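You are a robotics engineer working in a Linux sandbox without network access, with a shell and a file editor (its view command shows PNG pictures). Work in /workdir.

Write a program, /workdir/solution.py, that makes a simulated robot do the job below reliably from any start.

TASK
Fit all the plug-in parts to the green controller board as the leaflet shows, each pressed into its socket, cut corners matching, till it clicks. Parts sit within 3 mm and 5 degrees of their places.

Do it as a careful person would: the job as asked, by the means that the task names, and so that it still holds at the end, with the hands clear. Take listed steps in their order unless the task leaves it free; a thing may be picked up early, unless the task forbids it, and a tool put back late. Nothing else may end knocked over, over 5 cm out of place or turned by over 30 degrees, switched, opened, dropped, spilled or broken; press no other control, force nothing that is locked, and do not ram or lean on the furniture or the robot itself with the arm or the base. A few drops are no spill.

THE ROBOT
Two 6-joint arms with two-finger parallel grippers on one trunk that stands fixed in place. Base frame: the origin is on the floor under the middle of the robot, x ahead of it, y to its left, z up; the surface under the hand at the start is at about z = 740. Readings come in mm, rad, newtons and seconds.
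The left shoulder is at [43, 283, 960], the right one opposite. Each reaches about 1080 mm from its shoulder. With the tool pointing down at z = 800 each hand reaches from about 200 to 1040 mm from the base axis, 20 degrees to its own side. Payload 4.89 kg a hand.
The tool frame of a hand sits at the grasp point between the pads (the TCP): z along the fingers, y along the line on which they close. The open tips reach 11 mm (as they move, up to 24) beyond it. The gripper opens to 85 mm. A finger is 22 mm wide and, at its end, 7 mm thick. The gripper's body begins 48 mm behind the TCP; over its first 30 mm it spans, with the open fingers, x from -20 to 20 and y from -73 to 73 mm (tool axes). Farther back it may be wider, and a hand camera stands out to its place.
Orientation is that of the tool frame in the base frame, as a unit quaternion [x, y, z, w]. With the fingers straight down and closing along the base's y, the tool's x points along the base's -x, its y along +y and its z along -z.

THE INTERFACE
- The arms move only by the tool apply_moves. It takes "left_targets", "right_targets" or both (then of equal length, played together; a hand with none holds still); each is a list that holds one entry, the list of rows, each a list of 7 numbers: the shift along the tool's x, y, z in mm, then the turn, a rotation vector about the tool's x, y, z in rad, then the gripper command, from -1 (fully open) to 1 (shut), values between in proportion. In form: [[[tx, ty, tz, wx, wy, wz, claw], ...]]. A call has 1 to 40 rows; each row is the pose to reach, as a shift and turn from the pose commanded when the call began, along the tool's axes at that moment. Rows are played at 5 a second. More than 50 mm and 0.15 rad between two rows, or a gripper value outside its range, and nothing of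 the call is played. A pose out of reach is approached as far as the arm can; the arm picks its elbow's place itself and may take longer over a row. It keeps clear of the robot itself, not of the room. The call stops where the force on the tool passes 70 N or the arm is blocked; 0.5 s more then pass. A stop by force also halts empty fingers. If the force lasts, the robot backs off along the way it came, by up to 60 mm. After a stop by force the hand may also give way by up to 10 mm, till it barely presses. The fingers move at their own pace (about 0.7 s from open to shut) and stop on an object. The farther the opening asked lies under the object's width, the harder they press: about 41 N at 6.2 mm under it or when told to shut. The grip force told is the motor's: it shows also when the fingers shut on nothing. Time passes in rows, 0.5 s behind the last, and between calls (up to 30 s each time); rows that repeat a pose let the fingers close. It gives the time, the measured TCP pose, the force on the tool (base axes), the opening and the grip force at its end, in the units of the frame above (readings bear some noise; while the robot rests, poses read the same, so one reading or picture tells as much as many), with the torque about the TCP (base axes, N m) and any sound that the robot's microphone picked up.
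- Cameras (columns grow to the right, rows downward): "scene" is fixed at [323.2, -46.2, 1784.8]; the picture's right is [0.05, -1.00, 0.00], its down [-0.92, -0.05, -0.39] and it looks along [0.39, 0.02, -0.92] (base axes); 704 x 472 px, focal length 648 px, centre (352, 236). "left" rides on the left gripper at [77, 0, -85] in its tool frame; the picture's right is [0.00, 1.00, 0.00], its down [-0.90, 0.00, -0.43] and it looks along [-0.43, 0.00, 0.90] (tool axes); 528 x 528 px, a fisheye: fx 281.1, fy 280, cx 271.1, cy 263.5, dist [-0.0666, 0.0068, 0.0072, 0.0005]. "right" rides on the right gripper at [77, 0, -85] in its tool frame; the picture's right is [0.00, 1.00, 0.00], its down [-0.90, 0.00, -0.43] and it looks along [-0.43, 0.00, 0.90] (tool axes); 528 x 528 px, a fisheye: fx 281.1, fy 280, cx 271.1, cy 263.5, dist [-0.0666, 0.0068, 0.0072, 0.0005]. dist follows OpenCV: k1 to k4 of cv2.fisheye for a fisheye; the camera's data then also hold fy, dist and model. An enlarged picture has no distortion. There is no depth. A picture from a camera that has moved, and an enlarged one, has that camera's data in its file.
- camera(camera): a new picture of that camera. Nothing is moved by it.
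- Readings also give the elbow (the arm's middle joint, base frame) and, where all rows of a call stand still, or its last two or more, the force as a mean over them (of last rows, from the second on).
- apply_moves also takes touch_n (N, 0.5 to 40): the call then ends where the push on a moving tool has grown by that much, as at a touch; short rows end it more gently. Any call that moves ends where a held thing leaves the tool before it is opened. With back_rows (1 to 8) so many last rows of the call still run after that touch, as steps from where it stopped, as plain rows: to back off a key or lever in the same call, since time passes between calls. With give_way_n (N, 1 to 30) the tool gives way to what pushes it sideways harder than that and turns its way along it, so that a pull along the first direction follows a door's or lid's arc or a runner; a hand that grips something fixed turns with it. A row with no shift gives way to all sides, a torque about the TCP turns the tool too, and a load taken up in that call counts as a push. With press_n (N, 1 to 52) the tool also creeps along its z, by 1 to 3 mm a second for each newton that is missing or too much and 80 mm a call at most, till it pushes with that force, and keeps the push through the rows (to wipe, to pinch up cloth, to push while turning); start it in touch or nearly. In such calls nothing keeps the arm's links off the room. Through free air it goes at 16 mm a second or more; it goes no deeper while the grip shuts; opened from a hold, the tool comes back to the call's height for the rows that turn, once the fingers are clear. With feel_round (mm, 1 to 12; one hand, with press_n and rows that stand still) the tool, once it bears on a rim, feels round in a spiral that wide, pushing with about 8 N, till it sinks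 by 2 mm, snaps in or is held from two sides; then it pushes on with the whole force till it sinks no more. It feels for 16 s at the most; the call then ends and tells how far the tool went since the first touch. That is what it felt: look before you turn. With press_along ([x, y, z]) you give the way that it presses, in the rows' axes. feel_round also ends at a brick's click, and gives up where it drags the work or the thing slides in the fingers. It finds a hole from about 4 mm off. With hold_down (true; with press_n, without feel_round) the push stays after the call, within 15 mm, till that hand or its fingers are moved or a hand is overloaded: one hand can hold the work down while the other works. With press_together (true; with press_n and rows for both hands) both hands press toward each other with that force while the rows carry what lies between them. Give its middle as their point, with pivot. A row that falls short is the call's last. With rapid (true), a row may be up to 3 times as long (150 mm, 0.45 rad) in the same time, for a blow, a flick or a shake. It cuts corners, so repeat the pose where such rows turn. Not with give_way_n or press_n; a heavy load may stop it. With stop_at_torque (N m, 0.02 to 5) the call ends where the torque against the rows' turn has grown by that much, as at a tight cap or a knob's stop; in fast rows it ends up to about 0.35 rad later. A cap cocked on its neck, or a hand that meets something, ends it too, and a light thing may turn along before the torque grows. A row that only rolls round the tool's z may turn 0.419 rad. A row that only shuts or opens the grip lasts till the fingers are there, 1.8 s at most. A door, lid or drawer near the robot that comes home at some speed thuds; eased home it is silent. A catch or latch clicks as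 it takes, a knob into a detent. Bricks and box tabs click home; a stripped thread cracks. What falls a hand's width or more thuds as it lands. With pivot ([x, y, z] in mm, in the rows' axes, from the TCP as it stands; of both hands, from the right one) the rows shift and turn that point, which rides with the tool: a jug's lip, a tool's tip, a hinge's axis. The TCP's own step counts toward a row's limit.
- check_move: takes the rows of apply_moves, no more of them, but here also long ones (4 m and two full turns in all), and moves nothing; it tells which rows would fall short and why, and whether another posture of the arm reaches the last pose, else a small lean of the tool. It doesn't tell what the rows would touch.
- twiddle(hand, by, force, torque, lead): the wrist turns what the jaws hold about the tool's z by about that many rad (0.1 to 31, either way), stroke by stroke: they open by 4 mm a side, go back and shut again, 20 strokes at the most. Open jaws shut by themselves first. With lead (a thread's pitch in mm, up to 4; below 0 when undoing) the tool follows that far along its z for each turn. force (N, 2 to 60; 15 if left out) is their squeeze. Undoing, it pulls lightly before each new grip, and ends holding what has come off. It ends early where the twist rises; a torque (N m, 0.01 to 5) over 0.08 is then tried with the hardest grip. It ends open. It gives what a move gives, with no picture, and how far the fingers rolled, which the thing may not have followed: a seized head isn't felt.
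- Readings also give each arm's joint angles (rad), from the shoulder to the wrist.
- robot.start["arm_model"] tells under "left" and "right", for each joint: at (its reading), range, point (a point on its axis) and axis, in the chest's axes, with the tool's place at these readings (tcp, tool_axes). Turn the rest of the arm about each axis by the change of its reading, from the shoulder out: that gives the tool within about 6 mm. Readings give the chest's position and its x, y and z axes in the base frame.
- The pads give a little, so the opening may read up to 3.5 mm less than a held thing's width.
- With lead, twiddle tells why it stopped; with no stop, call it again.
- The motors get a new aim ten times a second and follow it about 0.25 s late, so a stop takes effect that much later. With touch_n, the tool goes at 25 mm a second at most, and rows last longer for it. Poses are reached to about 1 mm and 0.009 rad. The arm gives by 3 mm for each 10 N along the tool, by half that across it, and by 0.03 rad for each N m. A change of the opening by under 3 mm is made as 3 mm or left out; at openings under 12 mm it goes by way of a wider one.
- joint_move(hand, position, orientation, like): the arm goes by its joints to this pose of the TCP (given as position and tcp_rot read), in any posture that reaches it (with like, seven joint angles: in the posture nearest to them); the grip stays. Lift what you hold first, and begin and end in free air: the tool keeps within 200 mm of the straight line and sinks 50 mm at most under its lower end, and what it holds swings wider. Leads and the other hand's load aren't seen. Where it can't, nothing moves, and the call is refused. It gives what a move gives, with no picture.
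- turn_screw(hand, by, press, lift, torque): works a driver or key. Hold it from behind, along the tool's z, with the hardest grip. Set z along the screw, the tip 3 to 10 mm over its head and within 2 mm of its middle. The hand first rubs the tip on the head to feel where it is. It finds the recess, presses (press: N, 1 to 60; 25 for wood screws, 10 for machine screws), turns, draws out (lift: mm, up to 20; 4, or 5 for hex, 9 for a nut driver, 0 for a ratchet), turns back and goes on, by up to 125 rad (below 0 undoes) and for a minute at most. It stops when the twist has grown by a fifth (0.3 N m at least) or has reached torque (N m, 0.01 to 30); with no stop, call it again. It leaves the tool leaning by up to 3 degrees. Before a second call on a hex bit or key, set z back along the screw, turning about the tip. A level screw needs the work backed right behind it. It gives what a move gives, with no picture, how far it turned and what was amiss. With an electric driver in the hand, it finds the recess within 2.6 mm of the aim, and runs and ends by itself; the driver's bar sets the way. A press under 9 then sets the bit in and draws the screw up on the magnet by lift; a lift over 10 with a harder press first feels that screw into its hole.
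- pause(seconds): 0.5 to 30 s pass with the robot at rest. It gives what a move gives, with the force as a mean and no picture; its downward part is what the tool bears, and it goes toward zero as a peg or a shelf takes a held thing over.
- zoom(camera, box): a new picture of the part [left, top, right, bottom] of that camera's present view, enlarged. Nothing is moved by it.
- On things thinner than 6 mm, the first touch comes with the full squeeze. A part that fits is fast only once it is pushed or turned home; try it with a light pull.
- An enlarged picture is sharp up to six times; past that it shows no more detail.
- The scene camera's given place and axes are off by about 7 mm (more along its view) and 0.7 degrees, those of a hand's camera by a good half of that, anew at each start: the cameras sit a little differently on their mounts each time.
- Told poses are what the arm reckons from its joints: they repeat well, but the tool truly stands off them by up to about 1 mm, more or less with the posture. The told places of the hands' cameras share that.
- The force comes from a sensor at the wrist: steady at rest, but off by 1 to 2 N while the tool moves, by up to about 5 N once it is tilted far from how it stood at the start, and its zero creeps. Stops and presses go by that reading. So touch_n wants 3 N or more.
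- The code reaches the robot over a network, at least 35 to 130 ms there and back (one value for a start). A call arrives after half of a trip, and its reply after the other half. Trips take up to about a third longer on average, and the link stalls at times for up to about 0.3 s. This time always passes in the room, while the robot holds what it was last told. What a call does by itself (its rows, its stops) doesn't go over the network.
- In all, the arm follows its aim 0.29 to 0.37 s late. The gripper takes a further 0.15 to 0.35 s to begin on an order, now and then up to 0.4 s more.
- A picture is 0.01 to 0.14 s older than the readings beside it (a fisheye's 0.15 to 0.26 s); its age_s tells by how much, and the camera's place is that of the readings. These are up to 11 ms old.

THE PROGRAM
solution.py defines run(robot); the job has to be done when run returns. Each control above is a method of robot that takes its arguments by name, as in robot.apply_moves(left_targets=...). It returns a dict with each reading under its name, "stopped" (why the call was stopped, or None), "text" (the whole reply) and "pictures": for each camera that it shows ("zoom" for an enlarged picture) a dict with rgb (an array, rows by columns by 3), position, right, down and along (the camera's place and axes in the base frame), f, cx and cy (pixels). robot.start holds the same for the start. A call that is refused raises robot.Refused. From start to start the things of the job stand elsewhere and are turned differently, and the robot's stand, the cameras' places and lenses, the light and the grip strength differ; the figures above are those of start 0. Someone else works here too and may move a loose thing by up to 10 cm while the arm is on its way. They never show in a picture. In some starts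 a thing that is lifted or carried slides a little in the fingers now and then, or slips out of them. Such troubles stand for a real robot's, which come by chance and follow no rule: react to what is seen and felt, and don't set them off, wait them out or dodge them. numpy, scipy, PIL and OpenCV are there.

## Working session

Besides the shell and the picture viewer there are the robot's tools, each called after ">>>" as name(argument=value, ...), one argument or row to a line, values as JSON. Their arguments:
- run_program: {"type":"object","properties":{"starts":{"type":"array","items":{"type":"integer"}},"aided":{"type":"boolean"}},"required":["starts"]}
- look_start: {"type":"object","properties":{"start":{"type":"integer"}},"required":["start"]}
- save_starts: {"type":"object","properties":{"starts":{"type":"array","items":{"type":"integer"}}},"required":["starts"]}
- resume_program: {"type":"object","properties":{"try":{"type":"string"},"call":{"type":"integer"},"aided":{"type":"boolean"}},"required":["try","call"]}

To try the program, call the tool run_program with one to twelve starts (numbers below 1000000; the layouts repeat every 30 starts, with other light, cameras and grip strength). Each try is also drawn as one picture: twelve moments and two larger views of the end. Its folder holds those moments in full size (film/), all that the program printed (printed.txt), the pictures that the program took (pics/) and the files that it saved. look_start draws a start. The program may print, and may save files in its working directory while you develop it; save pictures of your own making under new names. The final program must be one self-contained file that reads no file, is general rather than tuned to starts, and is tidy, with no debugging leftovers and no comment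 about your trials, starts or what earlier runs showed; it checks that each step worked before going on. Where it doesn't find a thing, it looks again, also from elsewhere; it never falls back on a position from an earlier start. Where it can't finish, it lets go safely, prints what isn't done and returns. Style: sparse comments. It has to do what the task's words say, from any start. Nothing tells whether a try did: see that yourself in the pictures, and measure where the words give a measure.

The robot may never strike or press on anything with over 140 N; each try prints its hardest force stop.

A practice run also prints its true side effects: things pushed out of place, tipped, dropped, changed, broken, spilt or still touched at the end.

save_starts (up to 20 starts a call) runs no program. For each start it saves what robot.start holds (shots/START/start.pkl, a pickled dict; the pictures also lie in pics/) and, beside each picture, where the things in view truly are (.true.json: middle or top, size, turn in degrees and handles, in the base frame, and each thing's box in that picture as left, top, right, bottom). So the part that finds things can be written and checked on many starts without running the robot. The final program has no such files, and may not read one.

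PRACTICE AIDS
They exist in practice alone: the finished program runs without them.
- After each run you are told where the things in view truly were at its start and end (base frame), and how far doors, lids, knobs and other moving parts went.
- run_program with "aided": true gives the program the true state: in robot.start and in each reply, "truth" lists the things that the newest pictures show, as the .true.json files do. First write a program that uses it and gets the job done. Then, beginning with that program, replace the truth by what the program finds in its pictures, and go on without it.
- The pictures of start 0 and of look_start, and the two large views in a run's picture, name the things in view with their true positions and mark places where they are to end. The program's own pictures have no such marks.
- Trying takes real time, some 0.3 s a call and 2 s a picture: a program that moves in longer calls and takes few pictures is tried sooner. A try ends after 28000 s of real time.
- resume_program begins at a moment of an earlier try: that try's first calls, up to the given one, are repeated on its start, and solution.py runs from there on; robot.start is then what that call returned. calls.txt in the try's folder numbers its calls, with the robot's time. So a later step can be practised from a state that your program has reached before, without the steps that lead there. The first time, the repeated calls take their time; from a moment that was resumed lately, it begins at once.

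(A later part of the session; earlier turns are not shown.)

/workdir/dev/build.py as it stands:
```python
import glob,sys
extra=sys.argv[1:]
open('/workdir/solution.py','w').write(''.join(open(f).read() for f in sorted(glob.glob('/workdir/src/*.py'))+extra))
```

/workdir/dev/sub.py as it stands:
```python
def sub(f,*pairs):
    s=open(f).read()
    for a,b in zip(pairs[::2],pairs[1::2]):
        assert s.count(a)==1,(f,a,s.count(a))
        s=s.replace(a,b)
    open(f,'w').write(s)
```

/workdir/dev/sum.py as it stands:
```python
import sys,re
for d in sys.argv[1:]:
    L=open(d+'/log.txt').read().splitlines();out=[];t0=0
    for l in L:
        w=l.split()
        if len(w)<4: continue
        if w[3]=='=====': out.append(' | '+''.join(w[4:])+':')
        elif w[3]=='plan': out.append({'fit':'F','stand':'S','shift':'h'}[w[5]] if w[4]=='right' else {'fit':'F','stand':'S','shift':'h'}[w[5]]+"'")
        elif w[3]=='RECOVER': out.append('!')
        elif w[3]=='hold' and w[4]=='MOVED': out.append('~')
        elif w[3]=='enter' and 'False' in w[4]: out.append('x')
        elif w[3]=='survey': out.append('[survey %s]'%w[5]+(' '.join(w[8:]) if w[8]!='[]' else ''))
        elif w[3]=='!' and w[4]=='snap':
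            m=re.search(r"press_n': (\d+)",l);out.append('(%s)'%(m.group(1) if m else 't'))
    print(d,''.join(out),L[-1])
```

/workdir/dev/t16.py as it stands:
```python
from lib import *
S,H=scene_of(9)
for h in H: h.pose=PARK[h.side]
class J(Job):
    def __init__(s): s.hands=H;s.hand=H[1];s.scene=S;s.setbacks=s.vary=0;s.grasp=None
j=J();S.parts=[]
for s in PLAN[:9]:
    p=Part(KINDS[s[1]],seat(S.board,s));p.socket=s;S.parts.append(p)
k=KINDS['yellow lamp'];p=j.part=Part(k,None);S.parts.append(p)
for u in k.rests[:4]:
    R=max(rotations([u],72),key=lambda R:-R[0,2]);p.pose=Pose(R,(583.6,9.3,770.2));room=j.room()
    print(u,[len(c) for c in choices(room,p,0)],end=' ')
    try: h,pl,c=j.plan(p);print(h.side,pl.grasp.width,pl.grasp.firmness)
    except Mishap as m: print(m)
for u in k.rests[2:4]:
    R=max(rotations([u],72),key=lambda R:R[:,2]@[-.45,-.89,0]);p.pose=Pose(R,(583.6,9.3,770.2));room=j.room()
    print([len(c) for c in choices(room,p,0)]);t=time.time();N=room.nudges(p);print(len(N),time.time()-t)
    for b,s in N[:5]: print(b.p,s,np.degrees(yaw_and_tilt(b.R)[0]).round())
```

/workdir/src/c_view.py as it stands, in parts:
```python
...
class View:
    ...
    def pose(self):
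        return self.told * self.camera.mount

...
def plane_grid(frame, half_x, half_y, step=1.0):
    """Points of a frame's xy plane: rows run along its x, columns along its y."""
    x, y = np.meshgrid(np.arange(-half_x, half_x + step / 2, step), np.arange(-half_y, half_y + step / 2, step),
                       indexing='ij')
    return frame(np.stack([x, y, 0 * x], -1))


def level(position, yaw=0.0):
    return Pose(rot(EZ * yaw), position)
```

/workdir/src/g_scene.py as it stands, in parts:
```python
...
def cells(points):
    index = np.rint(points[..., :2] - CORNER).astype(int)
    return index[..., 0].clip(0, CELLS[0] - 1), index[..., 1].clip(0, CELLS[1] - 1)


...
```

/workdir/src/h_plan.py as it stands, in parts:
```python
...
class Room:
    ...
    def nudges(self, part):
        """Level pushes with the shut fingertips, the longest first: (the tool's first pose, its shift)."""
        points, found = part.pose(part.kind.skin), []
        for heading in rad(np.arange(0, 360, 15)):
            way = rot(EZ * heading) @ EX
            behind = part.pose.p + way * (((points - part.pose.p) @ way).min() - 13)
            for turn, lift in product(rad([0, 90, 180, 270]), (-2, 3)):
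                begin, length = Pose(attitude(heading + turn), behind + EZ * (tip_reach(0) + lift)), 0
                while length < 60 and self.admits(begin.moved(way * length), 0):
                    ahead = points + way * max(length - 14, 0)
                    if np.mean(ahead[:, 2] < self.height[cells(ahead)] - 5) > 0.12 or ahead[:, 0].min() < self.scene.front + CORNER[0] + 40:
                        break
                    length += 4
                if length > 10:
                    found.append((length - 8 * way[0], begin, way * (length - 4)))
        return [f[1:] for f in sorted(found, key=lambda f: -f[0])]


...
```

```bash
cd /workdir && PYTHONPATH=dev python3 - <<'E'
from sub import sub
sub('src/h_plan.py','''                    found.append((length - 8 * way[0], begin, way * (length - 4)))
''','''                    around = plane_grid(level(part.pose.p + way * (length - 14)), 50, 50, 4)
                    found.append((length - 3 * self.height[cells(around)].mean(), begin, way * (length - 4)))
''','the longest first','the most promising first')
E
python3 dev/build.py dev/x_debug.py && python3 -c "import solution" && cd dev && python3 t16.py | tail -5
```

```text
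[583.6  -18.59 792.2 ] [ 0. 56.  0.] 180.0
[583.6  -18.59 797.2 ] [ 0. 56.  0.] 180.0
[583.6  -18.59 792.2 ] [ 0. 56.  0.] -0.0
[583.6  -18.59 797.2 ] [ 0. 56.  0.] -0.0
[583.6   38.05 792.2 ] [ -0. -56.   0.] -0.0
```

>>> run_program(
  starts=[10,11,12,13],
  aided=true,
)

```text
start 10: the program ran to its end; ended at 3807 s after 2001 calls; force stops 0; side effects: white sample lead b was pushed out of place; white sample lead a was pushed out of place; white sample lead was pushed out of place; picture: runs/032_start10/film.png
truly, at the start (base frame, mm): grey timer module middle [565.0, -197.0, 747.0], turned -137.0 degrees; blue relay board middle [589.0, -86.0, 749.0], turned 45.0 degrees; blue relay board middle [818.0, 304.0, 750.0], turned 105.0 degrees; blue relay board middle [701.0, 283.0, 757.0], turned 62.0 degrees; black buzzer board middle [834.0, 76.0, 753.0], turned 180.0 degrees; orange fuse carrier middle [538.0, 294.0, 746.0], turned -52.0 degrees; red fuse carrier middle [925.0, -275.0, 746.0], turned -116.0 degrees; red lamp board middle [709.0, 209.0, 755.0], turned 60.0 degrees; yellow lamp board middle [644.0, -387.0, 748.0], turned -132.0 degrees; green lamp board middle [834.0, 126.0, 748.0], turned 175.0 degrees; green lamp board middle [862.0, -300.0, 748.0], turned 73.0 degrees; red lamp board middle [695.0, -332.0, 752.0], turned 0.0 degrees; yellow lamp board middle [924.0, 373.0, 748.0], turned 98.0 degrees; white coding block middle [664.0, -142.0, 747.0], turned 62.0 degrees; orange terminal block middle [830.0, 256.0, 747.0], turned -66.0 degrees; grey terminal block middle [832.0, -90.0, 747.0], turned -113.0 degrees
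truly, at the end (base frame, mm): grey timer module middle [760.0, 98.0, 777.0], turned -90.0 degrees; blue relay board middle [760.0, 40.0, 775.0], turned -90.0 degrees; blue relay board middle [760.0, -38.0, 775.0], turned -90.0 degrees; blue relay board middle [760.0, 1.0, 775.0], turned -90.0 degrees; black buzzer board middle [760.0, -86.0, 774.0], turned -91.0 degrees; orange fuse carrier middle [712.0, 112.0, 773.0], turned -90.0 degrees; red fuse carrier middle [712.0, 74.0, 773.0], turned -90.0 degrees; red lamp board middle [712.0, 36.0, 777.0], turned -90.0 degrees; yellow lamp board middle [712.0, 9.0, 777.0], turned -90.0 degrees; green lamp board middle [712.0, -18.0, 777.0], turned -90.0 degrees; green lamp board middle [712.0, -45.0, 777.0], turned -90.0 degrees; red lamp board middle [712.0, -72.0, 777.0], turned -90.0 degrees; yellow lamp board middle [712.0, -99.0, 777.0], turned -90.0 degrees; white coding block middle [664.0, 116.0, 774.0], turned -90.0 degrees; orange terminal block middle [664.0, 44.0, 773.0], turned -90.0 degrees; grey terminal block middle [664.0, 4.0, 773.0], turned -90.0 degrees
K3: the relay has slipped out
while recovering: stopped in row 3 (left hand): the held thing left the tool; the commanded pose is now the measured one
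K3: the relay is not where it was seen
K3: the relay is not where it was seen
CODE: the coding block is not where it was seen
CODE: the coding block is not where it was seen
CODE: the coding block is not where it was seen
CODE: the fingers didn't close on the coding block as meant
CODE: the fingers didn't close on the coding block as meant
CODE: the fingers met something
CODE: the fingers didn't close on the coding block as meant
CODE: the coding block is not where it was seen
CODE: the coding block is not where it was seen
CODE: the coding block is not where it was seen
CODE: no room to take the coding block
All parts are fitted.

start 11: the program ran to its end; ended at 1985 s after 1040 calls; force stops 0; side effects: none; picture: runs/032_start11/film.png
truly, at the start (base frame, mm): grey timer module middle [494.0, -403.0, 747.0], turned 139.0 degrees; blue relay board middle [419.0, -16.0, 749.0], turned 83.0 degrees; blue relay board middle [423.0, 394.0, 749.0], turned 31.0 degrees; blue relay board middle [676.0, 408.0, 749.0], turned -50.0 degrees; black buzzer board middle [434.0, 309.0, 753.0], turned -64.0 degrees; orange fuse carrier middle [505.0, 395.0, 746.0], turned 104.0 degrees; red fuse carrier middle [398.0, -334.0, 746.0], turned -13.0 degrees; red lamp board middle [718.0, 284.0, 748.0], turned 4.0 degrees; yellow lamp board middle [402.0, -116.0, 748.0], turned -82.0 degrees; green lamp board middle [703.0, 30.0, 748.0], turned 133.0 degrees; green lamp board middle [696.0, -287.0, 748.0], turned -132.0 degrees; red lamp board middle [676.0, -401.0, 748.0], turned -123.0 degrees; yellow lamp board middle [432.0, 149.0, 748.0], turned -2.0 degrees; white coding block middle [454.0, -314.0, 746.0], turned 50.0 degrees; orange terminal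 block middle [694.0, -72.0, 747.0], turned -58.0 degrees; grey terminal block middle [432.0, -72.0, 747.0], turned -24.0 degrees
truly, at the end (base frame, mm): grey timer module middle [610.0, 98.0, 777.0], turned -90.0 degrees; blue relay board middle [610.0, 40.0, 775.0], turned -90.0 degrees; blue relay board middle [610.0, 1.0, 775.0], turned -90.0 degrees; blue relay board middle [610.0, -38.0, 775.0], turned -90.0 degrees; black buzzer board middle [610.0, -86.0, 774.0], turned -90.0 degrees; orange fuse carrier middle [562.0, 112.0, 773.0], turned -90.0 degrees; red fuse carrier middle [562.0, 74.0, 773.0], turned -90.0 degrees; red lamp board middle [562.0, 36.0, 777.0], turned -90.0 degrees; yellow lamp board middle [562.0, 9.0, 777.0], turned -90.0 degrees; green lamp board middle [562.0, -18.0, 777.0], turned -90.0 degrees; green lamp board middle [562.0, -45.0, 777.0], turned -90.0 degrees; red lamp board middle [562.0, -72.0, 777.0], turned -90.0 degrees; yellow lamp board middle [562.0, -99.0, 777.0], turned -90.0 degrees; white coding block middle [514.0, 116.0, 774.0], turned -90.0 degrees; orange terminal block middle [514.0, 44.0, 773.0], turned -90.0 degrees; grey terminal block middle [514.0, 4.0, 773.0], turned -90.0 degrees
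GREEN 2: the green lamp doesn't go in
GREEN 2: the green lamp has shifted in the fingers
OUT B: stopped in row 11 (right hand): the held thing left the tool; the commanded pose is now the measured one
All parts are fitted.

start 12: the program ran to its end; ended at 1870 s after 1016 calls; force stops 0; side effects: none; picture: runs/032_start12/film.png
truly, at the start (base frame, mm): grey timer module middle [746.0, -250.0, 747.0], turned -123.0 degrees; blue relay board middle [790.0, -455.0, 749.0], turned 17.0 degrees; blue relay board middle [611.0, 77.0, 752.0], turned 4.0 degrees; blue relay board middle [467.0, 192.0, 749.0], turned -70.0 degrees; black buzzer board middle [507.0, 303.0, 753.0], turned 116.0 degrees; orange fuse carrier middle [738.0, -43.0, 746.0], turned -29.0 degrees; red fuse carrier middle [408.0, -386.0, 746.0], turned -171.0 degrees; red lamp board middle [516.0, 83.0, 748.0], turned 14.0 degrees; yellow lamp board middle [652.0, -313.0, 755.0], turned 103.0 degrees; green lamp board middle [449.0, 31.0, 748.0], turned 37.0 degrees; green lamp board middle [783.0, -347.0, 748.0], turned 164.0 degrees; red lamp board middle [482.0, -55.0, 748.0], turned -134.0 degrees; yellow lamp board middle [756.0, 272.0, 748.0], turned 165.0 degrees; white coding block middle [492.0, -386.0, 746.0], turned -105.0 degrees; orange terminal block middle [757.0, 193.0, 747.0], turned 45.0 degrees; grey terminal block middle [604.0, -522.0, 747.0], turned 143.0 degrees
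truly, at the end (base frame, mm): grey timer module middle [660.0, -2.0, 778.0], turned -90.0 degrees; blue relay board middle [660.0, -138.0, 775.0], turned -90.0 degrees; blue relay board middle [660.0, -60.0, 775.0], turned -90.0 degrees; blue relay board middle [660.0, -99.0, 775.0], turned -90.0 degrees; black buzzer board middle [660.0, -186.0, 774.0], turned -90.0 degrees; orange fuse carrier middle [612.0, 12.0, 773.0], turned -90.0 degrees; red fuse carrier middle [612.0, -26.0, 773.0], turned -89.0 degrees; red lamp board middle [612.0, -172.0, 777.0], turned -89.0 degrees; yellow lamp board middle [612.0, -91.0, 777.0], turned -89.0 degrees; green lamp board middle [612.0, -118.0, 777.0], turned -90.0 degrees; green lamp board middle [612.0, -145.0, 777.0], turned -90.0 degrees; red lamp board middle [612.0, -64.0, 777.0], turned -90.0 degrees; yellow lamp board middle [612.0, -199.0, 777.0], turned -90.0 degrees; white coding block middle [564.0, 16.0, 774.0], turned -90.0 degrees; orange terminal block middle [564.0, -56.0, 773.0], turned -90.0 degrees; grey terminal block middle [564.0, -96.0, 773.0], turned -90.0 degrees
RED 2: the red lamp has shifted in the fingers
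All parts are fitted.

start 13: the program ran to its end; ended at 1855 s after 962 calls; force stops 0; side effects: none; picture: runs/032_start13/film.png
truly, at the start (base frame, mm): grey timer module middle [492.0, -87.0, 747.0], turned -109.0 degrees; blue relay board middle [370.0, -110.0, 749.0], turned 33.0 degrees; blue relay board middle [789.0, 278.0, 749.0], turned -138.0 degrees; blue relay board middle [737.0, 59.0, 749.0], turned -174.0 degrees; black buzzer board middle [633.0, 415.0, 753.0], turned -46.0 degrees; orange fuse carrier middle [769.0, 371.0, 746.0], turned 47.0 degrees; red fuse carrier middle [730.0, -65.0, 746.0], turned 124.0 degrees; red lamp board middle [732.0, 123.0, 748.0], turned -33.0 degrees; yellow lamp board middle [729.0, -286.0, 748.0], turned 121.0 degrees; green lamp board middle [732.0, 234.0, 748.0], turned 94.0 degrees; green lamp board middle [547.0, -224.0, 748.0], turned 161.0 degrees; red lamp board middle [569.0, -288.0, 755.0], turned 179.0 degrees; yellow lamp board middle [517.0, 382.0, 748.0], turned 80.0 degrees; white coding block middle [401.0, -360.0, 746.0], turned -136.0 degrees; orange terminal block middle [511.0, 271.0, 747.0], turned 123.0 degrees; grey terminal block middle [742.0, -365.0, 747.0], turned 121.0 degrees
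truly, at the end (base frame, mm): grey timer module middle [660.0, 98.0, 778.0], turned -90.0 degrees; blue relay board middle [660.0, 40.0, 775.0], turned -90.0 degrees; blue relay board middle [660.0, -38.0, 775.0], turned -91.0 degrees; blue relay board middle [660.0, 1.0, 775.0], turned -89.0 degrees; black buzzer board middle [660.0, -86.0, 774.0], turned -90.0 degrees; orange fuse carrier middle [612.0, 112.0, 773.0], turned -90.0 degrees; red fuse carrier middle [612.0, 74.0, 773.0], turned -91.0 degrees; red lamp board middle [612.0, 36.0, 777.0], turned -90.0 degrees; yellow lamp board middle [612.0, -99.0, 777.0], turned -90.0 degrees; green lamp board middle [612.0, -45.0, 777.0], turned -90.0 degrees; green lamp board middle [612.0, -18.0, 777.0], turned -90.0 degrees; red lamp board middle [612.0, -72.0, 777.0], turned -90.0 degrees; yellow lamp board middle [612.0, 9.0, 777.0], turned -90.0 degrees; white coding block middle [564.0, 116.0, 774.0], turned -91.0 degrees; orange terminal block middle [564.0, 44.0, 773.0], turned -90.0 degrees; grey terminal block middle [564.0, 4.0, 773.0], turned -90.0 degrees
All parts are fitted.
```

```bash
cd /workdir && python3 dev/sum.py runs/032_* | cut -c1-520; F='s/ #[0-9]* p\([0-9]*\)/ p\1/; s/; the commanded.*//'; awk '/===== CODE/,/===== OUT A/' runs/032_start10/log.txt | grep -E "examine|plan|RECOVER|search|survey|NUDGE|took" | sed "$F"| cut -c1-125 | head -60
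```

```text
runs/032_start10 [survey 78] | BZ1:F'(30) | TIMER:SF(20) | K1:SF(20) | K2:S'F'(30) | K3:h'![survey 86]['relay']!!hSF(20) | F2:SF(47) | F1:S'F'(30) | GREEN1:S'F'(12) | GREEN2:hSF(30) | YELLOW1:SF(12) | YELLOW2:h'S'F'(30) | RED1:h'S'F'(30) | RED2:hS~~SF(30) | CALLKEYS:hSF(30) | 12VIN:S'F'(20) | CODE:S'!S'~S'!!S~SSS!S'~S'S'S'h'S'S'S'S'S'S!h!S~S~SSS~SSh! | OUTA:hSF(20) | OUTB:S'F'x(20) | CODE:S!S!hSSSS'SS'S'S'ShS!!h'SF'(30) 3806.7 #2001 p597 end cpu 409 mem 912
runs/032_start11 [survey 53] | BZ1:F'(30) | TIMER:SF(40) | K1:SF(30) | K2:S'F'(30) | K3:S'F'(20) | F2:hSF(20) | F1:S'~S'F'(20) | GREEN1:h'S'F'(20) | GREEN2:SFxxxx!~~F~x!~F(30) | YELLOW1:hSF(20) | YELLOW2:S'~F'(30) | RED1:S'F'(20) | RED2:SF(20) | CALLKEYS:SF(40) | 12VIN:SF(30) | CODE:hSF(30) | OUTA:h'S'F'~(12) | OUTB:h!SF(20) 1985.4 #1040 p289 end cpu 105 mem 462
runs/032_start12 [survey 39] | BZ1:F'(20) | TIMER:SF(12) | K1:hSF(30) | K2:S'F'(12) | K3:hSF(30) | F2:SF(20) | F1:hSF(40) | GREEN1:SF(20) | GREEN2:hSF(30) | YELLOW1:hSF(30) | YELLOW2:h'S'F'(20) | RED1:S'F'(30) | RED2:h'S'~F'x~x!F(20) | CALLKEYS:SF(30) | 12VIN:h'S'F'(30) | CODE:hSF(30) | OUTA:SF(30) | OUTB:S'F'(20) 1869.9 #1016 p279 end cpu 90 mem 583
runs/032_start13 [survey 39] | BZ1:F'(12) | TIMER:S'F'(20) | K1:SF(20) | K2:hSF(20) | K3:S'F'(12) | F2:h'S'F'(47) | F1:S'F'(20) | GREEN1:hSF(30) | GREEN2:S'F'(12) | YELLOW1:S'F'(20) | YELLOW2:hSF(30) | RED1:h'S'F'(30) | RED2:hSF(30) | CALLKEYS:SF(20) | 12VIN:S'F'(20) | CODE:hSF(20) | OUTA:S'F'x(30) | OUTB:hSF(20) 1855.3 #962 p260 end cpu 84 mem 491
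1819.9 p280 examine coding block [764.5 466.7 746.8] up [0. 1. 0.] e0.50 c0.32 2 moved [ 1.8 -0.7 -0. ]  err [100.5 608.7  -0
1819.9 p280 plan left stand [764.5 466.7 746.8] w14.9 f23 gap10 lean45 up cpu 0.6
1834.3 p282   took w15.1
1861.8 p286 RECOVER the coding block is not where it was seen fit e0.17 c-0.85 best e0.28 c-0.95
1867.7 p289 search cpu 14 lack []
1886.8 p291 examine coding block [640.4 310.5 746.6] up [ 0.  1. -0.] e0.46 c0.71 2 moved [ 0.7 -0.3 -2.6]  err [-23.6 452.5 
1886.8 p291 plan left stand [640.4 310.5 746.6] w14.9 f12 gap5 lean45 up cpu 0.3
1900.6 p293   took w14.8
1922.0 p298 examine coding block [518.3 108.8 747.3] up [ 0.  1. -0.] e0.46 c0.69 2 moved [-5.7  8.8 -5.4] flip err [-145.7  
1922.0 p298 plan left stand [518.3 108.8 747.3] w14.9 f24 gap10 lean43 dn cpu 0.2
1936.7 p300   took w14.8
1955.5 p304 RECOVER the coding block is not where it was seen fit e0.24 c0.32 best e0.22 c0.29
1961.4 p307 search cpu 36 lack []
1999.8 p309 RECOVER the coding block is not where it was seen fit e0.29 c-0.32 best e0.38 c-0.23
2006.7 p312 search cpu 26 lack []
2042.2 p314 examine coding block [526.1  88.2 748.4] up [-0.2  1.   0.1] e0.53 c0.71 2 moved [1.1 2.2 1.9]  err [-137.9  230.
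2042.2 p314 plan right stand [526.1  88.2 748.4] w14.9 f21 gap5 lean45 up cpu 0.3
2055.8 p316   took w14.8
2076.1 p321 examine coding block [569.2 144.3 749.2] up [-0.3  0.9  0.2] e0.42 c0.69 2 moved [ 5.2  4.3 -3.5]  err [-94.8 286
2076.1 p321 plan right stand [569.2 144.3 749.2] w14.9 f24 gap5 lean32 dn cpu 0.4
2091.3 p323   took w14.8
2110.0 p327 examine coding block [576.1 143.4 747.2] up [-0. -1. -0.] e0.44 c0.66 2 moved [12.1  3.4 -5.5] flip err [-87.9 28
2110.0 p327 plan right stand [576.1 143.4 747.2] w14.9 f24 gap10 lean43 dn cpu 0.6
2125.2 p329   took w15.1
2144.0 p333 examine coding block [564.1 141.9 748.9] up [-1.   0.   0.2] e0.41 c0.68 2 moved [ 0.1  1.9 -3.7] flip err [-99.9
2144.0 p333 plan right stand [564.1 141.9 748.9] w12.6 f26 gap10 lean38 up cpu 1.0
2158.1 p334 RECOVER the fingers didn't close on the coding block as meant fit e0.35 c0.78 best e0.41 c0.68
2169.8 p336 examine coding block [561.9 143.4 748.9] up [-0.2  1.   0.2] e0.51 c0.63 2 moved [-2.5 -0.1 -0.1]  err [-102.1  2
2169.8 p336 plan left stand [561.9 143.4 748.9] w14.9 f23 gap5 lean53 up cpu 0.4
2183.9 p338   took w15.1
2204.9 p343 examine coding block [524.7  28.  746.6] up [-0.  1.  0.] e0.48 c0.58 2 moved [0.7 0.  0. ]  err [-139.3  170.   
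2204.9 p343 plan left stand [524.7  28.  746.6] w14.9 f23 gap10 lean45 up cpu 0.2
2218.4 p345   took w14.8
2236.9 p349 examine coding block [531.3 -20.  746.7] up [-0.  1. -0.] e0.45 c0.39 2 moved [ 7.3 -0.  -6. ] flip err [-132.7  
2236.9 p349 plan left stand [531.3 -20.  746.7] w14.9 f23 gap10 lean45 up cpu 0.2
2251.0 p351   took w14.8
2269.4 p355 examine coding block [578.2  -0.1 746.6] up [-0.  1. -0.] e0.45 c0.62 2 moved [ 6.2 -8.1 -6.1] flip err [-85.8 14
2269.4 p355 plan left stand [578.2  -0.1 746.6] w14.9 f23 gap10 lean45 up cpu 0.2
2283.5 p357   took w15.1
2302.2 p361 examine coding block [535.5  13.  746.7] up [ 0.  1. -0.] e0.45 c0.49 2 moved [ 11.5 -11.   -6. ] flip err [-128.
2302.2 p361 plan left shift [535.5  13.  746.7] w14.9 f23 gap10 lean39 dn cpu 1.5
2316.8 p363   took w14.8
2331.1 p367 examine coding block [502.7  16.3 746.6] up [-0.  1.  0.] e0.49 c0.48 2 moved [ 2.7 -3.7  0. ]  err [-161.3  158.
2331.1 p367 plan left stand [502.7  16.3 746.6] w14.9 f23 gap10 lean45 up cpu 0.2
2344.5 p369   took w15.1
2363.0 p373 examine coding block [532.2  35.7 746.7] up [-0.  1. -0.] e0.47 c0.52 2 moved [ 8.2 -8.3 -6. ] flip err [-131.8  
2363.0 p373 plan left stand [532.2  35.7 746.7] w14.9 f23 gap10 lean45 up cpu 0.2
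2377.2 p375   took w14.8
2396.1 p379 examine coding block [508.5  15.4 746.7] up [-0.  1. -0.] e0.48 c0.46 2 moved [ 8.5 -4.6 -6. ] flip err [-155.5  
2396.1 p379 plan left stand [508.5  15.4 746.7] w14.9 f22 gap10 lean51 up cpu 0.2
2409.9 p381   took w14.8
2428.6 p385 examine coding block [496.3 -25.7 746.7] up [ 0.  1. -0.] e0.41 c0.58 2 moved [ 8.3 -5.7 -6. ] flip err [-167.7  
2428.6 p385 plan left stand [496.3 -25.7 746.7] w14.9 f23 gap10 lean46 up cpu 0.2
2442.8 p387   took w14.8
2461.8 p391 examine coding block [542.2   7.7 746.7] up [-0.  1. -0.] e0.43 c0.67 2 moved [  2.2 -12.3  -6. ] flip err [-121.
2461.8 p391 plan left stand [542.2   7.7 746.7] w14.9 f23 gap10 lean46 up cpu 0.2
2475.6 p393   took w14.8
2499.8 p397 examine coding block [494.7   5.1 747.8] up [-1. -0. -0.] e0.42 c0.56 2 moved [ 6.7 -6.9 -4.9] flip err [-169.3  
2499.8 p397 plan right stand [494.7   5.1 747.8] w12.6 f25 gap10 lean46 up cpu 0.2
2514.7 p398 RECOVER the fingers didn't close on the coding block as meant fit e0.22 c0.79 best e0.42 c0.56
```

View /workdir/runs/032_start10/film.png

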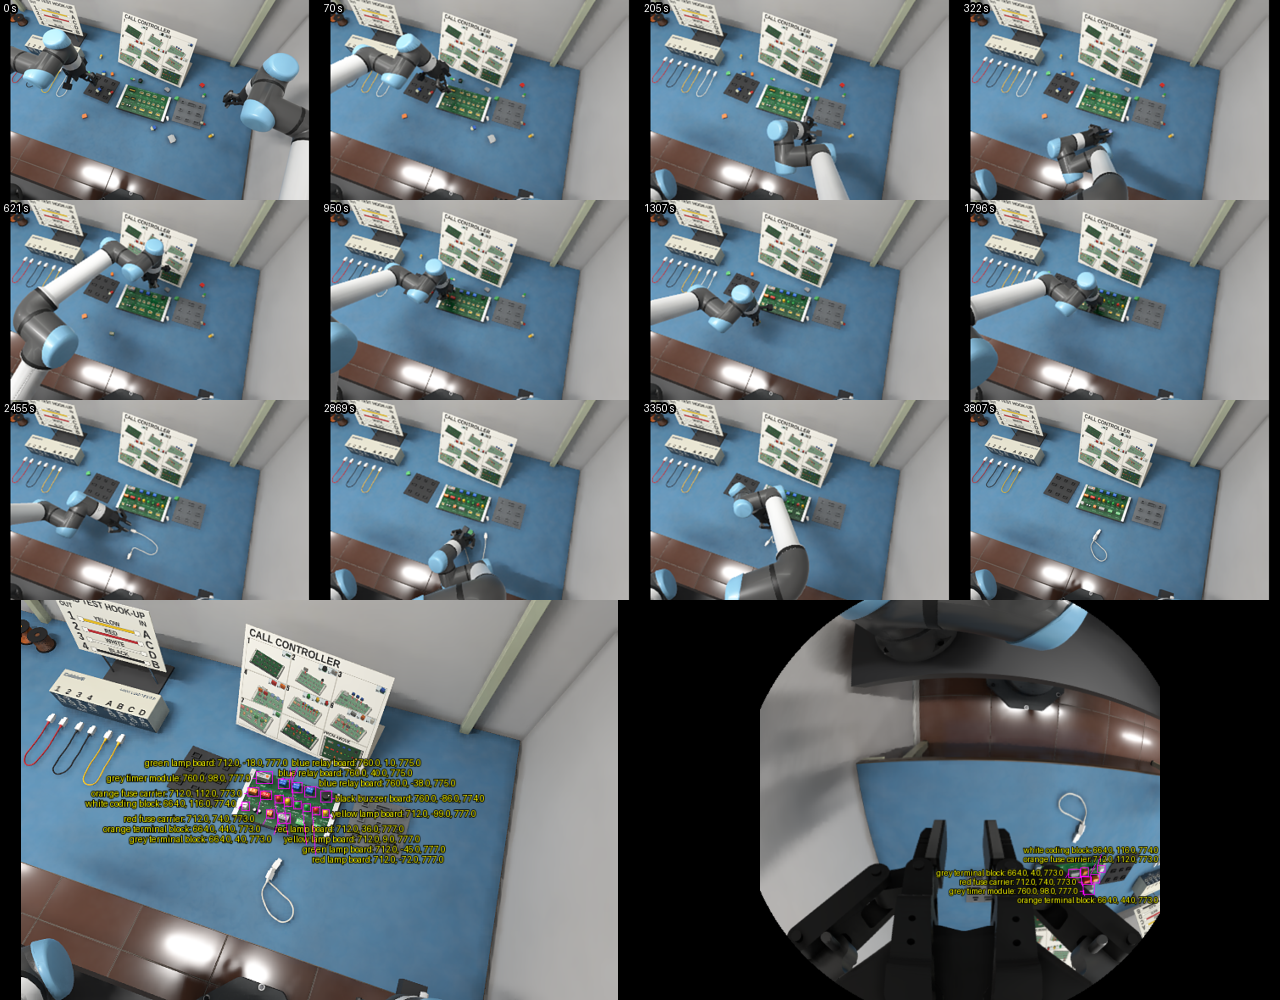

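```bash
cd /workdir; wc -l src/*.py dev/*.py; cat src/g_scene.py
```

```text
   162 src/a_geometry.py
    83 src/b_models.py
   102 src/c_view.py
   255 src/d_pose.py
   170 src/e_arm.py
    81 src/f_board.py
   206 src/g_scene.py
   292 src/h_plan.py
   512 src/i_job.py
    54 dev/ba.py
    26 dev/base0.py
    46 dev/base1.py
     3 dev/build.py
    37 dev/cols.py
    34 dev/core.py
     5 dev/dat.py
    40 dev/fitboard.py
    40 dev/fitparts.py
    25 dev/kin.py
    15 dev/lastlook.py
    53 dev/lib.py
    14 dev/mont.py
     8 dev/qual.py
     6 dev/sub.py
    15 dev/sum.py
    16 dev/t1.py
    17 dev/t10.py
    21 dev/t11.py
    22 dev/t12.py
    22 dev/t13.py
     5 dev/t14.py
    11 dev/t15.py
    18 dev/t16.py
    15 dev/t2.py
    15 dev/t3.py
    15 dev/t4.py
    14 dev/t5.py
    20 dev/t6.py
    10 dev/t7.py
    14 dev/t8.py
    19 dev/t9.py
    21 dev/tri.py
    13 dev/x_body.py
    84 dev/x_debug.py
     9 dev/x_drop.py
    27 dev/x_exp.py
    38 dev/x_survey.py
  2730 total


CORNER, CELLS = np.array([100, -900]), (1200, 1800)
POCKET_WIDTHS = {-1: ((27, 19, 19), (30, 19, 27), (19, 23, 27)), 1: ((19, 44, 19), (19, 19, 27), (30, 27, 34))}
TRAY, POCKET, WALL = 6.5, 12.0, 3000.0


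def cells(points):
    index = np.rint(points[..., :2] - CORNER).astype(int)
    return index[..., 0].clip(0, CELLS[0] - 1), index[..., 1].clip(0, CELLS[1] - 1)


def paint(image, points, value):
    cv2.fillConvexPoly(image, cv2.convexHull(np.stack(cells(points)[::-1], 1).astype(np.int32)), value)


def widen(image, by):
    return cv2.dilate(image, np.ones((2 * by + 1,) * 2, np.uint8))


def ground_grid(z, step):
    x, y = np.meshgrid(np.arange(0, CELLS[0], step) + CORNER[0], np.arange(0, CELLS[1], step) + CORNER[1], indexing='ij')
    return np.stack(np.broadcast_arrays(x, y, z), -1).astype('f')


def colour_cast(views):
    """How far a camera's colours are off, judged by the table."""
    seen = np.vstack([chroma(view.log[::8, ::8]).reshape(-1, 3) for view in views])[:, :2]
    return np.median(seen[seen[:, 1] - seen[:, 0] > 0.25], 0) - (-0.30, 0.19)


def bare_table(views, z):
    """Where any view shows the table's own colour."""
    grid = ground_grid(z, 2)
    bare = np.zeros(grid.shape[:2], bool)
    for view in views:
        colours = chroma(view.log) - [*view.camera.cast, 0]
        blue = likeness(colours, 'table') > 0.5
        if blue.sum() > 2000:
            blue &= colours[..., 2] > np.median(colours[blue, 2]) - 0.7
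            bare |= (view.sample(grid, blue.astype('f')) > 0.7) & view.frames(grid)
    labels, _ = ndimage.label(bare)
    bare &= np.bincount(labels.ravel())[labels] > 300
    return cv2.resize(bare.astype(np.uint8), CELLS[::-1], interpolation=cv2.INTER_NEAREST)


class Part:
    def __init__(self, kind, pose):
        self.kind, self.pose = kind, pose
        self.socket = None
        self.examined = self.clicked = False

    @property
    def upright(self):
        return self.pose.R[2, 2] > np.cos(rad(14))


class Scene:
    """The bench as a map of heights, with the parts on it."""

    def __init__(self, views, board, fitted):
        self.board, self.table = board, board.p[2] - RIM_HEIGHT
        self.parts, self.false_finds = list(fitted), []
        for part in self.parts:
            part.pose = seat(board, part.socket)
        self.bare = bare_table(views, self.table)
        rows, columns = np.flatnonzero(self.bare.sum(1) > 100), np.flatnonzero(self.bare.sum(0) > 150)
        self.front, self.back, self.right = rows[0], rows[-1], columns[0]
        self.taken = 1 - self.bare
        self.taken[:self.front + 8] = self.taken[self.back - 5:] = self.taken[:, :self.right + 8] = 0
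        paint(self.taken, board(box(284, 162, 0, 0, (0, -2))), 0)
        self.low = np.zeros(CELLS, 'f')
        for side in (-1, 1):
            self.add_tray(side)
        self.add_board()
        self.tall = self.furniture()

    def add_tray(self, side):
        around, best = self.board * level([side * 250, 0, 0]), (0.5, None)
        for turn in rad(np.arange(-40, 40, 1.0)):
            frame = around * level([0, 0, 0], turn)
            image = self.taken[cells(plane_grid(frame, 200, 200, 2))].astype('f')
            pattern = np.pad(np.ones((79, 74), 'f'), 4, constant_values=-1) / (79 * 74)
            _, score, _, (j, i) = cv2.minMaxLoc(cv2.matchTemplate(image, pattern, cv2.TM_CCORR))
            best = max(best, (score, frame * level([2 * i - 114, 2 * j - 119, 0])), key=lambda b: b[0])
        tray = best[1]
        if tray is not None:
            paint(self.taken, tray(box(170, 160, 0, 0)), 0)
            paint(self.low, tray(box(158, 148, 0, 0)), TRAY)
            for y, widths in zip((48, 0, -48), POCKET_WIDTHS[side]):
                for x, width in zip((-50, 0, 50), widths):
                    paint(self.low, tray(box(width, 18, 0, 0, (x, y))), POCKET)

    def add_board(self):
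        paint(self.low, self.board(box(275, 151, 0, 0, (0, -2))), RIM_HEIGHT - 3.5)
        paint(self.low, self.board(box(242, 151, 0, 0, (0, -2))), RIM_HEIGHT - 6)
        paint(self.low, self.board(box(26, 12, 0, 0, (-74, -48))), RIM_HEIGHT + 8)
        for _, name, x, y in PLAN:
            paint(self.low, self.board(stack((KINDS[name].rim, 0), at=(x, y))), RIM_HEIGHT)

    def furniture(self):
        """Walls, the leaflet that leans back, and whatever else is large: a low box with a card behind it."""
        large = cv2.morphologyEx(self.taken, cv2.MORPH_OPEN, np.ones((47, 47), np.uint8))
        large = self.taken & widen(large, 12)
        self.taken[widen(large, 4) > 0] = 0
        behind = cells(self.board(np.array([0, 260.0, 0])))
        labels, _ = ndimage.label(large[:behind[0] + 30])
        leaflet = (labels == max(labels[behind], 0.5)).any(0)
        depth = np.cumsum(np.maximum.accumulate(large, 0), 0, dtype='f')
        tall = np.where(leaflet, 8 + 1.9 * depth, np.maximum(100, 1.9 * depth - 150)).clip(0, 290) * large
        tall = tall.astype('f')
        tall[:-25, ~leaflet] = np.maximum(tall[:-25], tall[25:].clip(0, 100))[:, ~leaflet]
        tall[self.back - 50:] = tall[:, :self.right] = WALL
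        return tall

    def heights(self, without=None):
        """The height of what stands on each square millimetre; leads and other small things count as low obstacles."""
        clutter = cv2.morphologyEx(self.taken, cv2.MORPH_OPEN, np.ones((3, 3), np.uint8)) * np.float32(18)
        height = np.maximum(np.maximum(self.low, clutter), widen(self.tall, 5)) + np.float32(self.table)
        for part in self.parts:
            if part is not without:
                points = part.pose(part.kind.skin)
                np.maximum.at(height, cells(points), points[:, 2])
        return widen(height, 2)

    def floors(self, centre):
        """The heights at which the lowest point of a part may lie round a place."""
        i, j = cells(centre)
        near = self.low[max(i - 28, 0):i + 28, max(j - 28, 0):j + 28]
        highest = near.max() + (25 if near.max() > POCKET and any(p.socket for p in self.parts) else 0)
        return self.table + np.linspace(near.min(), highest, int(np.ceil((highest - near.min()) / 4.5)) + 1)

    def places_with(self, colour, views):
        """Places off the furniture where a colour shows, the plainest first."""
        grid = ground_grid(self.table + 11 + self.low[::3, ::3], 3)
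        total, count = np.zeros((2, *grid.shape[:2]), 'f')
        for view in views:
            framed = view.frames(grid)
            total += view.sample(grid, likeness(chroma(view.log) - [*view.camera.cast, 0], colour)) * framed
            count += framed
        share = total / np.maximum(count, 1) * (widen(self.tall, 4)[::3, ::3] == 0)
        share[:self.front // 3] = 0
        if colour in ('grey', 'black', 'green'):
            share[widen(self.low, 7)[::3, ::3] > (POCKET if colour == 'green' else 0)] = 0
        share = cv2.GaussianBlur(share, (0, 0), 1.6)
        peaks = (share > 0.22) & (share == widen(share, 5))
        return list(grid[peaks][np.argsort(-share[peaks])])

    def places_on_fixtures(self):
        """A raster over the trays and the board, where colour alone doesn't give a part away."""
        grid = ground_grid(self.table + 11 + self.low[::20, ::20], 20)
        return list(grid[widen(self.low, 12)[::20, ::20] > 0])

    def vacant(self, point, room=12):
        return all(np.linalg.norm((point - part.pose.p)[:2]) > room for part in self.parts)

    def identify(self, kinds, centre, views):
        """The best fit of any of the kinds near a place, or None."""
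        for _ in range(2):
            sightings = sightings_of(views, centre)
            if not sightings:
                return None
            fit = max((best_fit(kind, sightings, self.floors(centre), False) for kind in kinds), key=lambda f: f.score)
            if np.abs(fit.pose.p - centre)[:2].max() < 10 or fit.quality < 0.3:
                break
            centre = fit.pose.p
        return fit

    def lacking(self, kind):
        return sum(name == kind.name for _, name, _, _ in PLAN) - sum(part.kind is kind for part in self.parts)

    def on_board(self, place):
        return self.low[cells(place)] > POCKET

    def buried(self, fit):
        points = fit.pose(fit.kind.skin)
        return np.mean(points[:, 2] < self.table + self.low[cells(points)] - 4) > 0.2

    def adopt(self, fits, least):
        for fit in sorted(filter(None, fits), key=lambda f: -f.quality):
            doubted = any(kind is fit.kind and np.linalg.norm(place - fit.pose.p) < 10 for kind, place in self.false_finds)
            if fit.quality > least + 0.3 * doubted and self.lacking(fit.kind) and self.vacant(fit.pose.p) and not self.buried(fit):
                self.parts.append(Part(fit.kind, fit.pose))
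                cv2.circle(self.taken, tuple(map(int, cells(fit.pose.p)[::-1])), int(fit.kind.radius) + 8, 0, -1)

    def find_parts(self, views, anywhere):
        """Adds the parts that the views show and the map lacks."""
        fits = []
        for colours in ('blue',), ('red',), ('orange',), ('yellow',), ('green',), ('grey', 'white'), ('black',):
            kinds = [kind for kind in KINDS.values() if kind.colour in colours]
            if any(map(self.lacking, kinds)):
                for place in self.places_with(colours[0], views)[:24]:
                    if self.vacant(place, 14) and (anywhere or not self.on_board(place)):
                        fits.append(self.identify(kinds, place, views))
                self.adopt(fits, 0.8)
        kinds = [kind for kind in KINDS.values() if self.lacking(kind) and kind.colour in ('grey', 'white', 'black', 'green')]
        rough = []
        for place in self.places_on_fixtures() if kinds else ():
            if self.vacant(place, 8) and (anywhere or not self.on_board(place)):
                sightings = sightings_of(views, place, 2)
                rough += [(*guesses(kind, sightings, self.floors(place)[::2], True, 1)[0], kind) for kind in kinds if sightings]
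        rough.sort(key=lambda r: -r[0])
        for kind in kinds:
            places = [pose.p for _, pose, which in rough if which is kind and self.vacant(pose.p)]
            fits += [self.identify([kind], place, views) for place in places[:5]]
        self.adopt(fits, 0.5)
```

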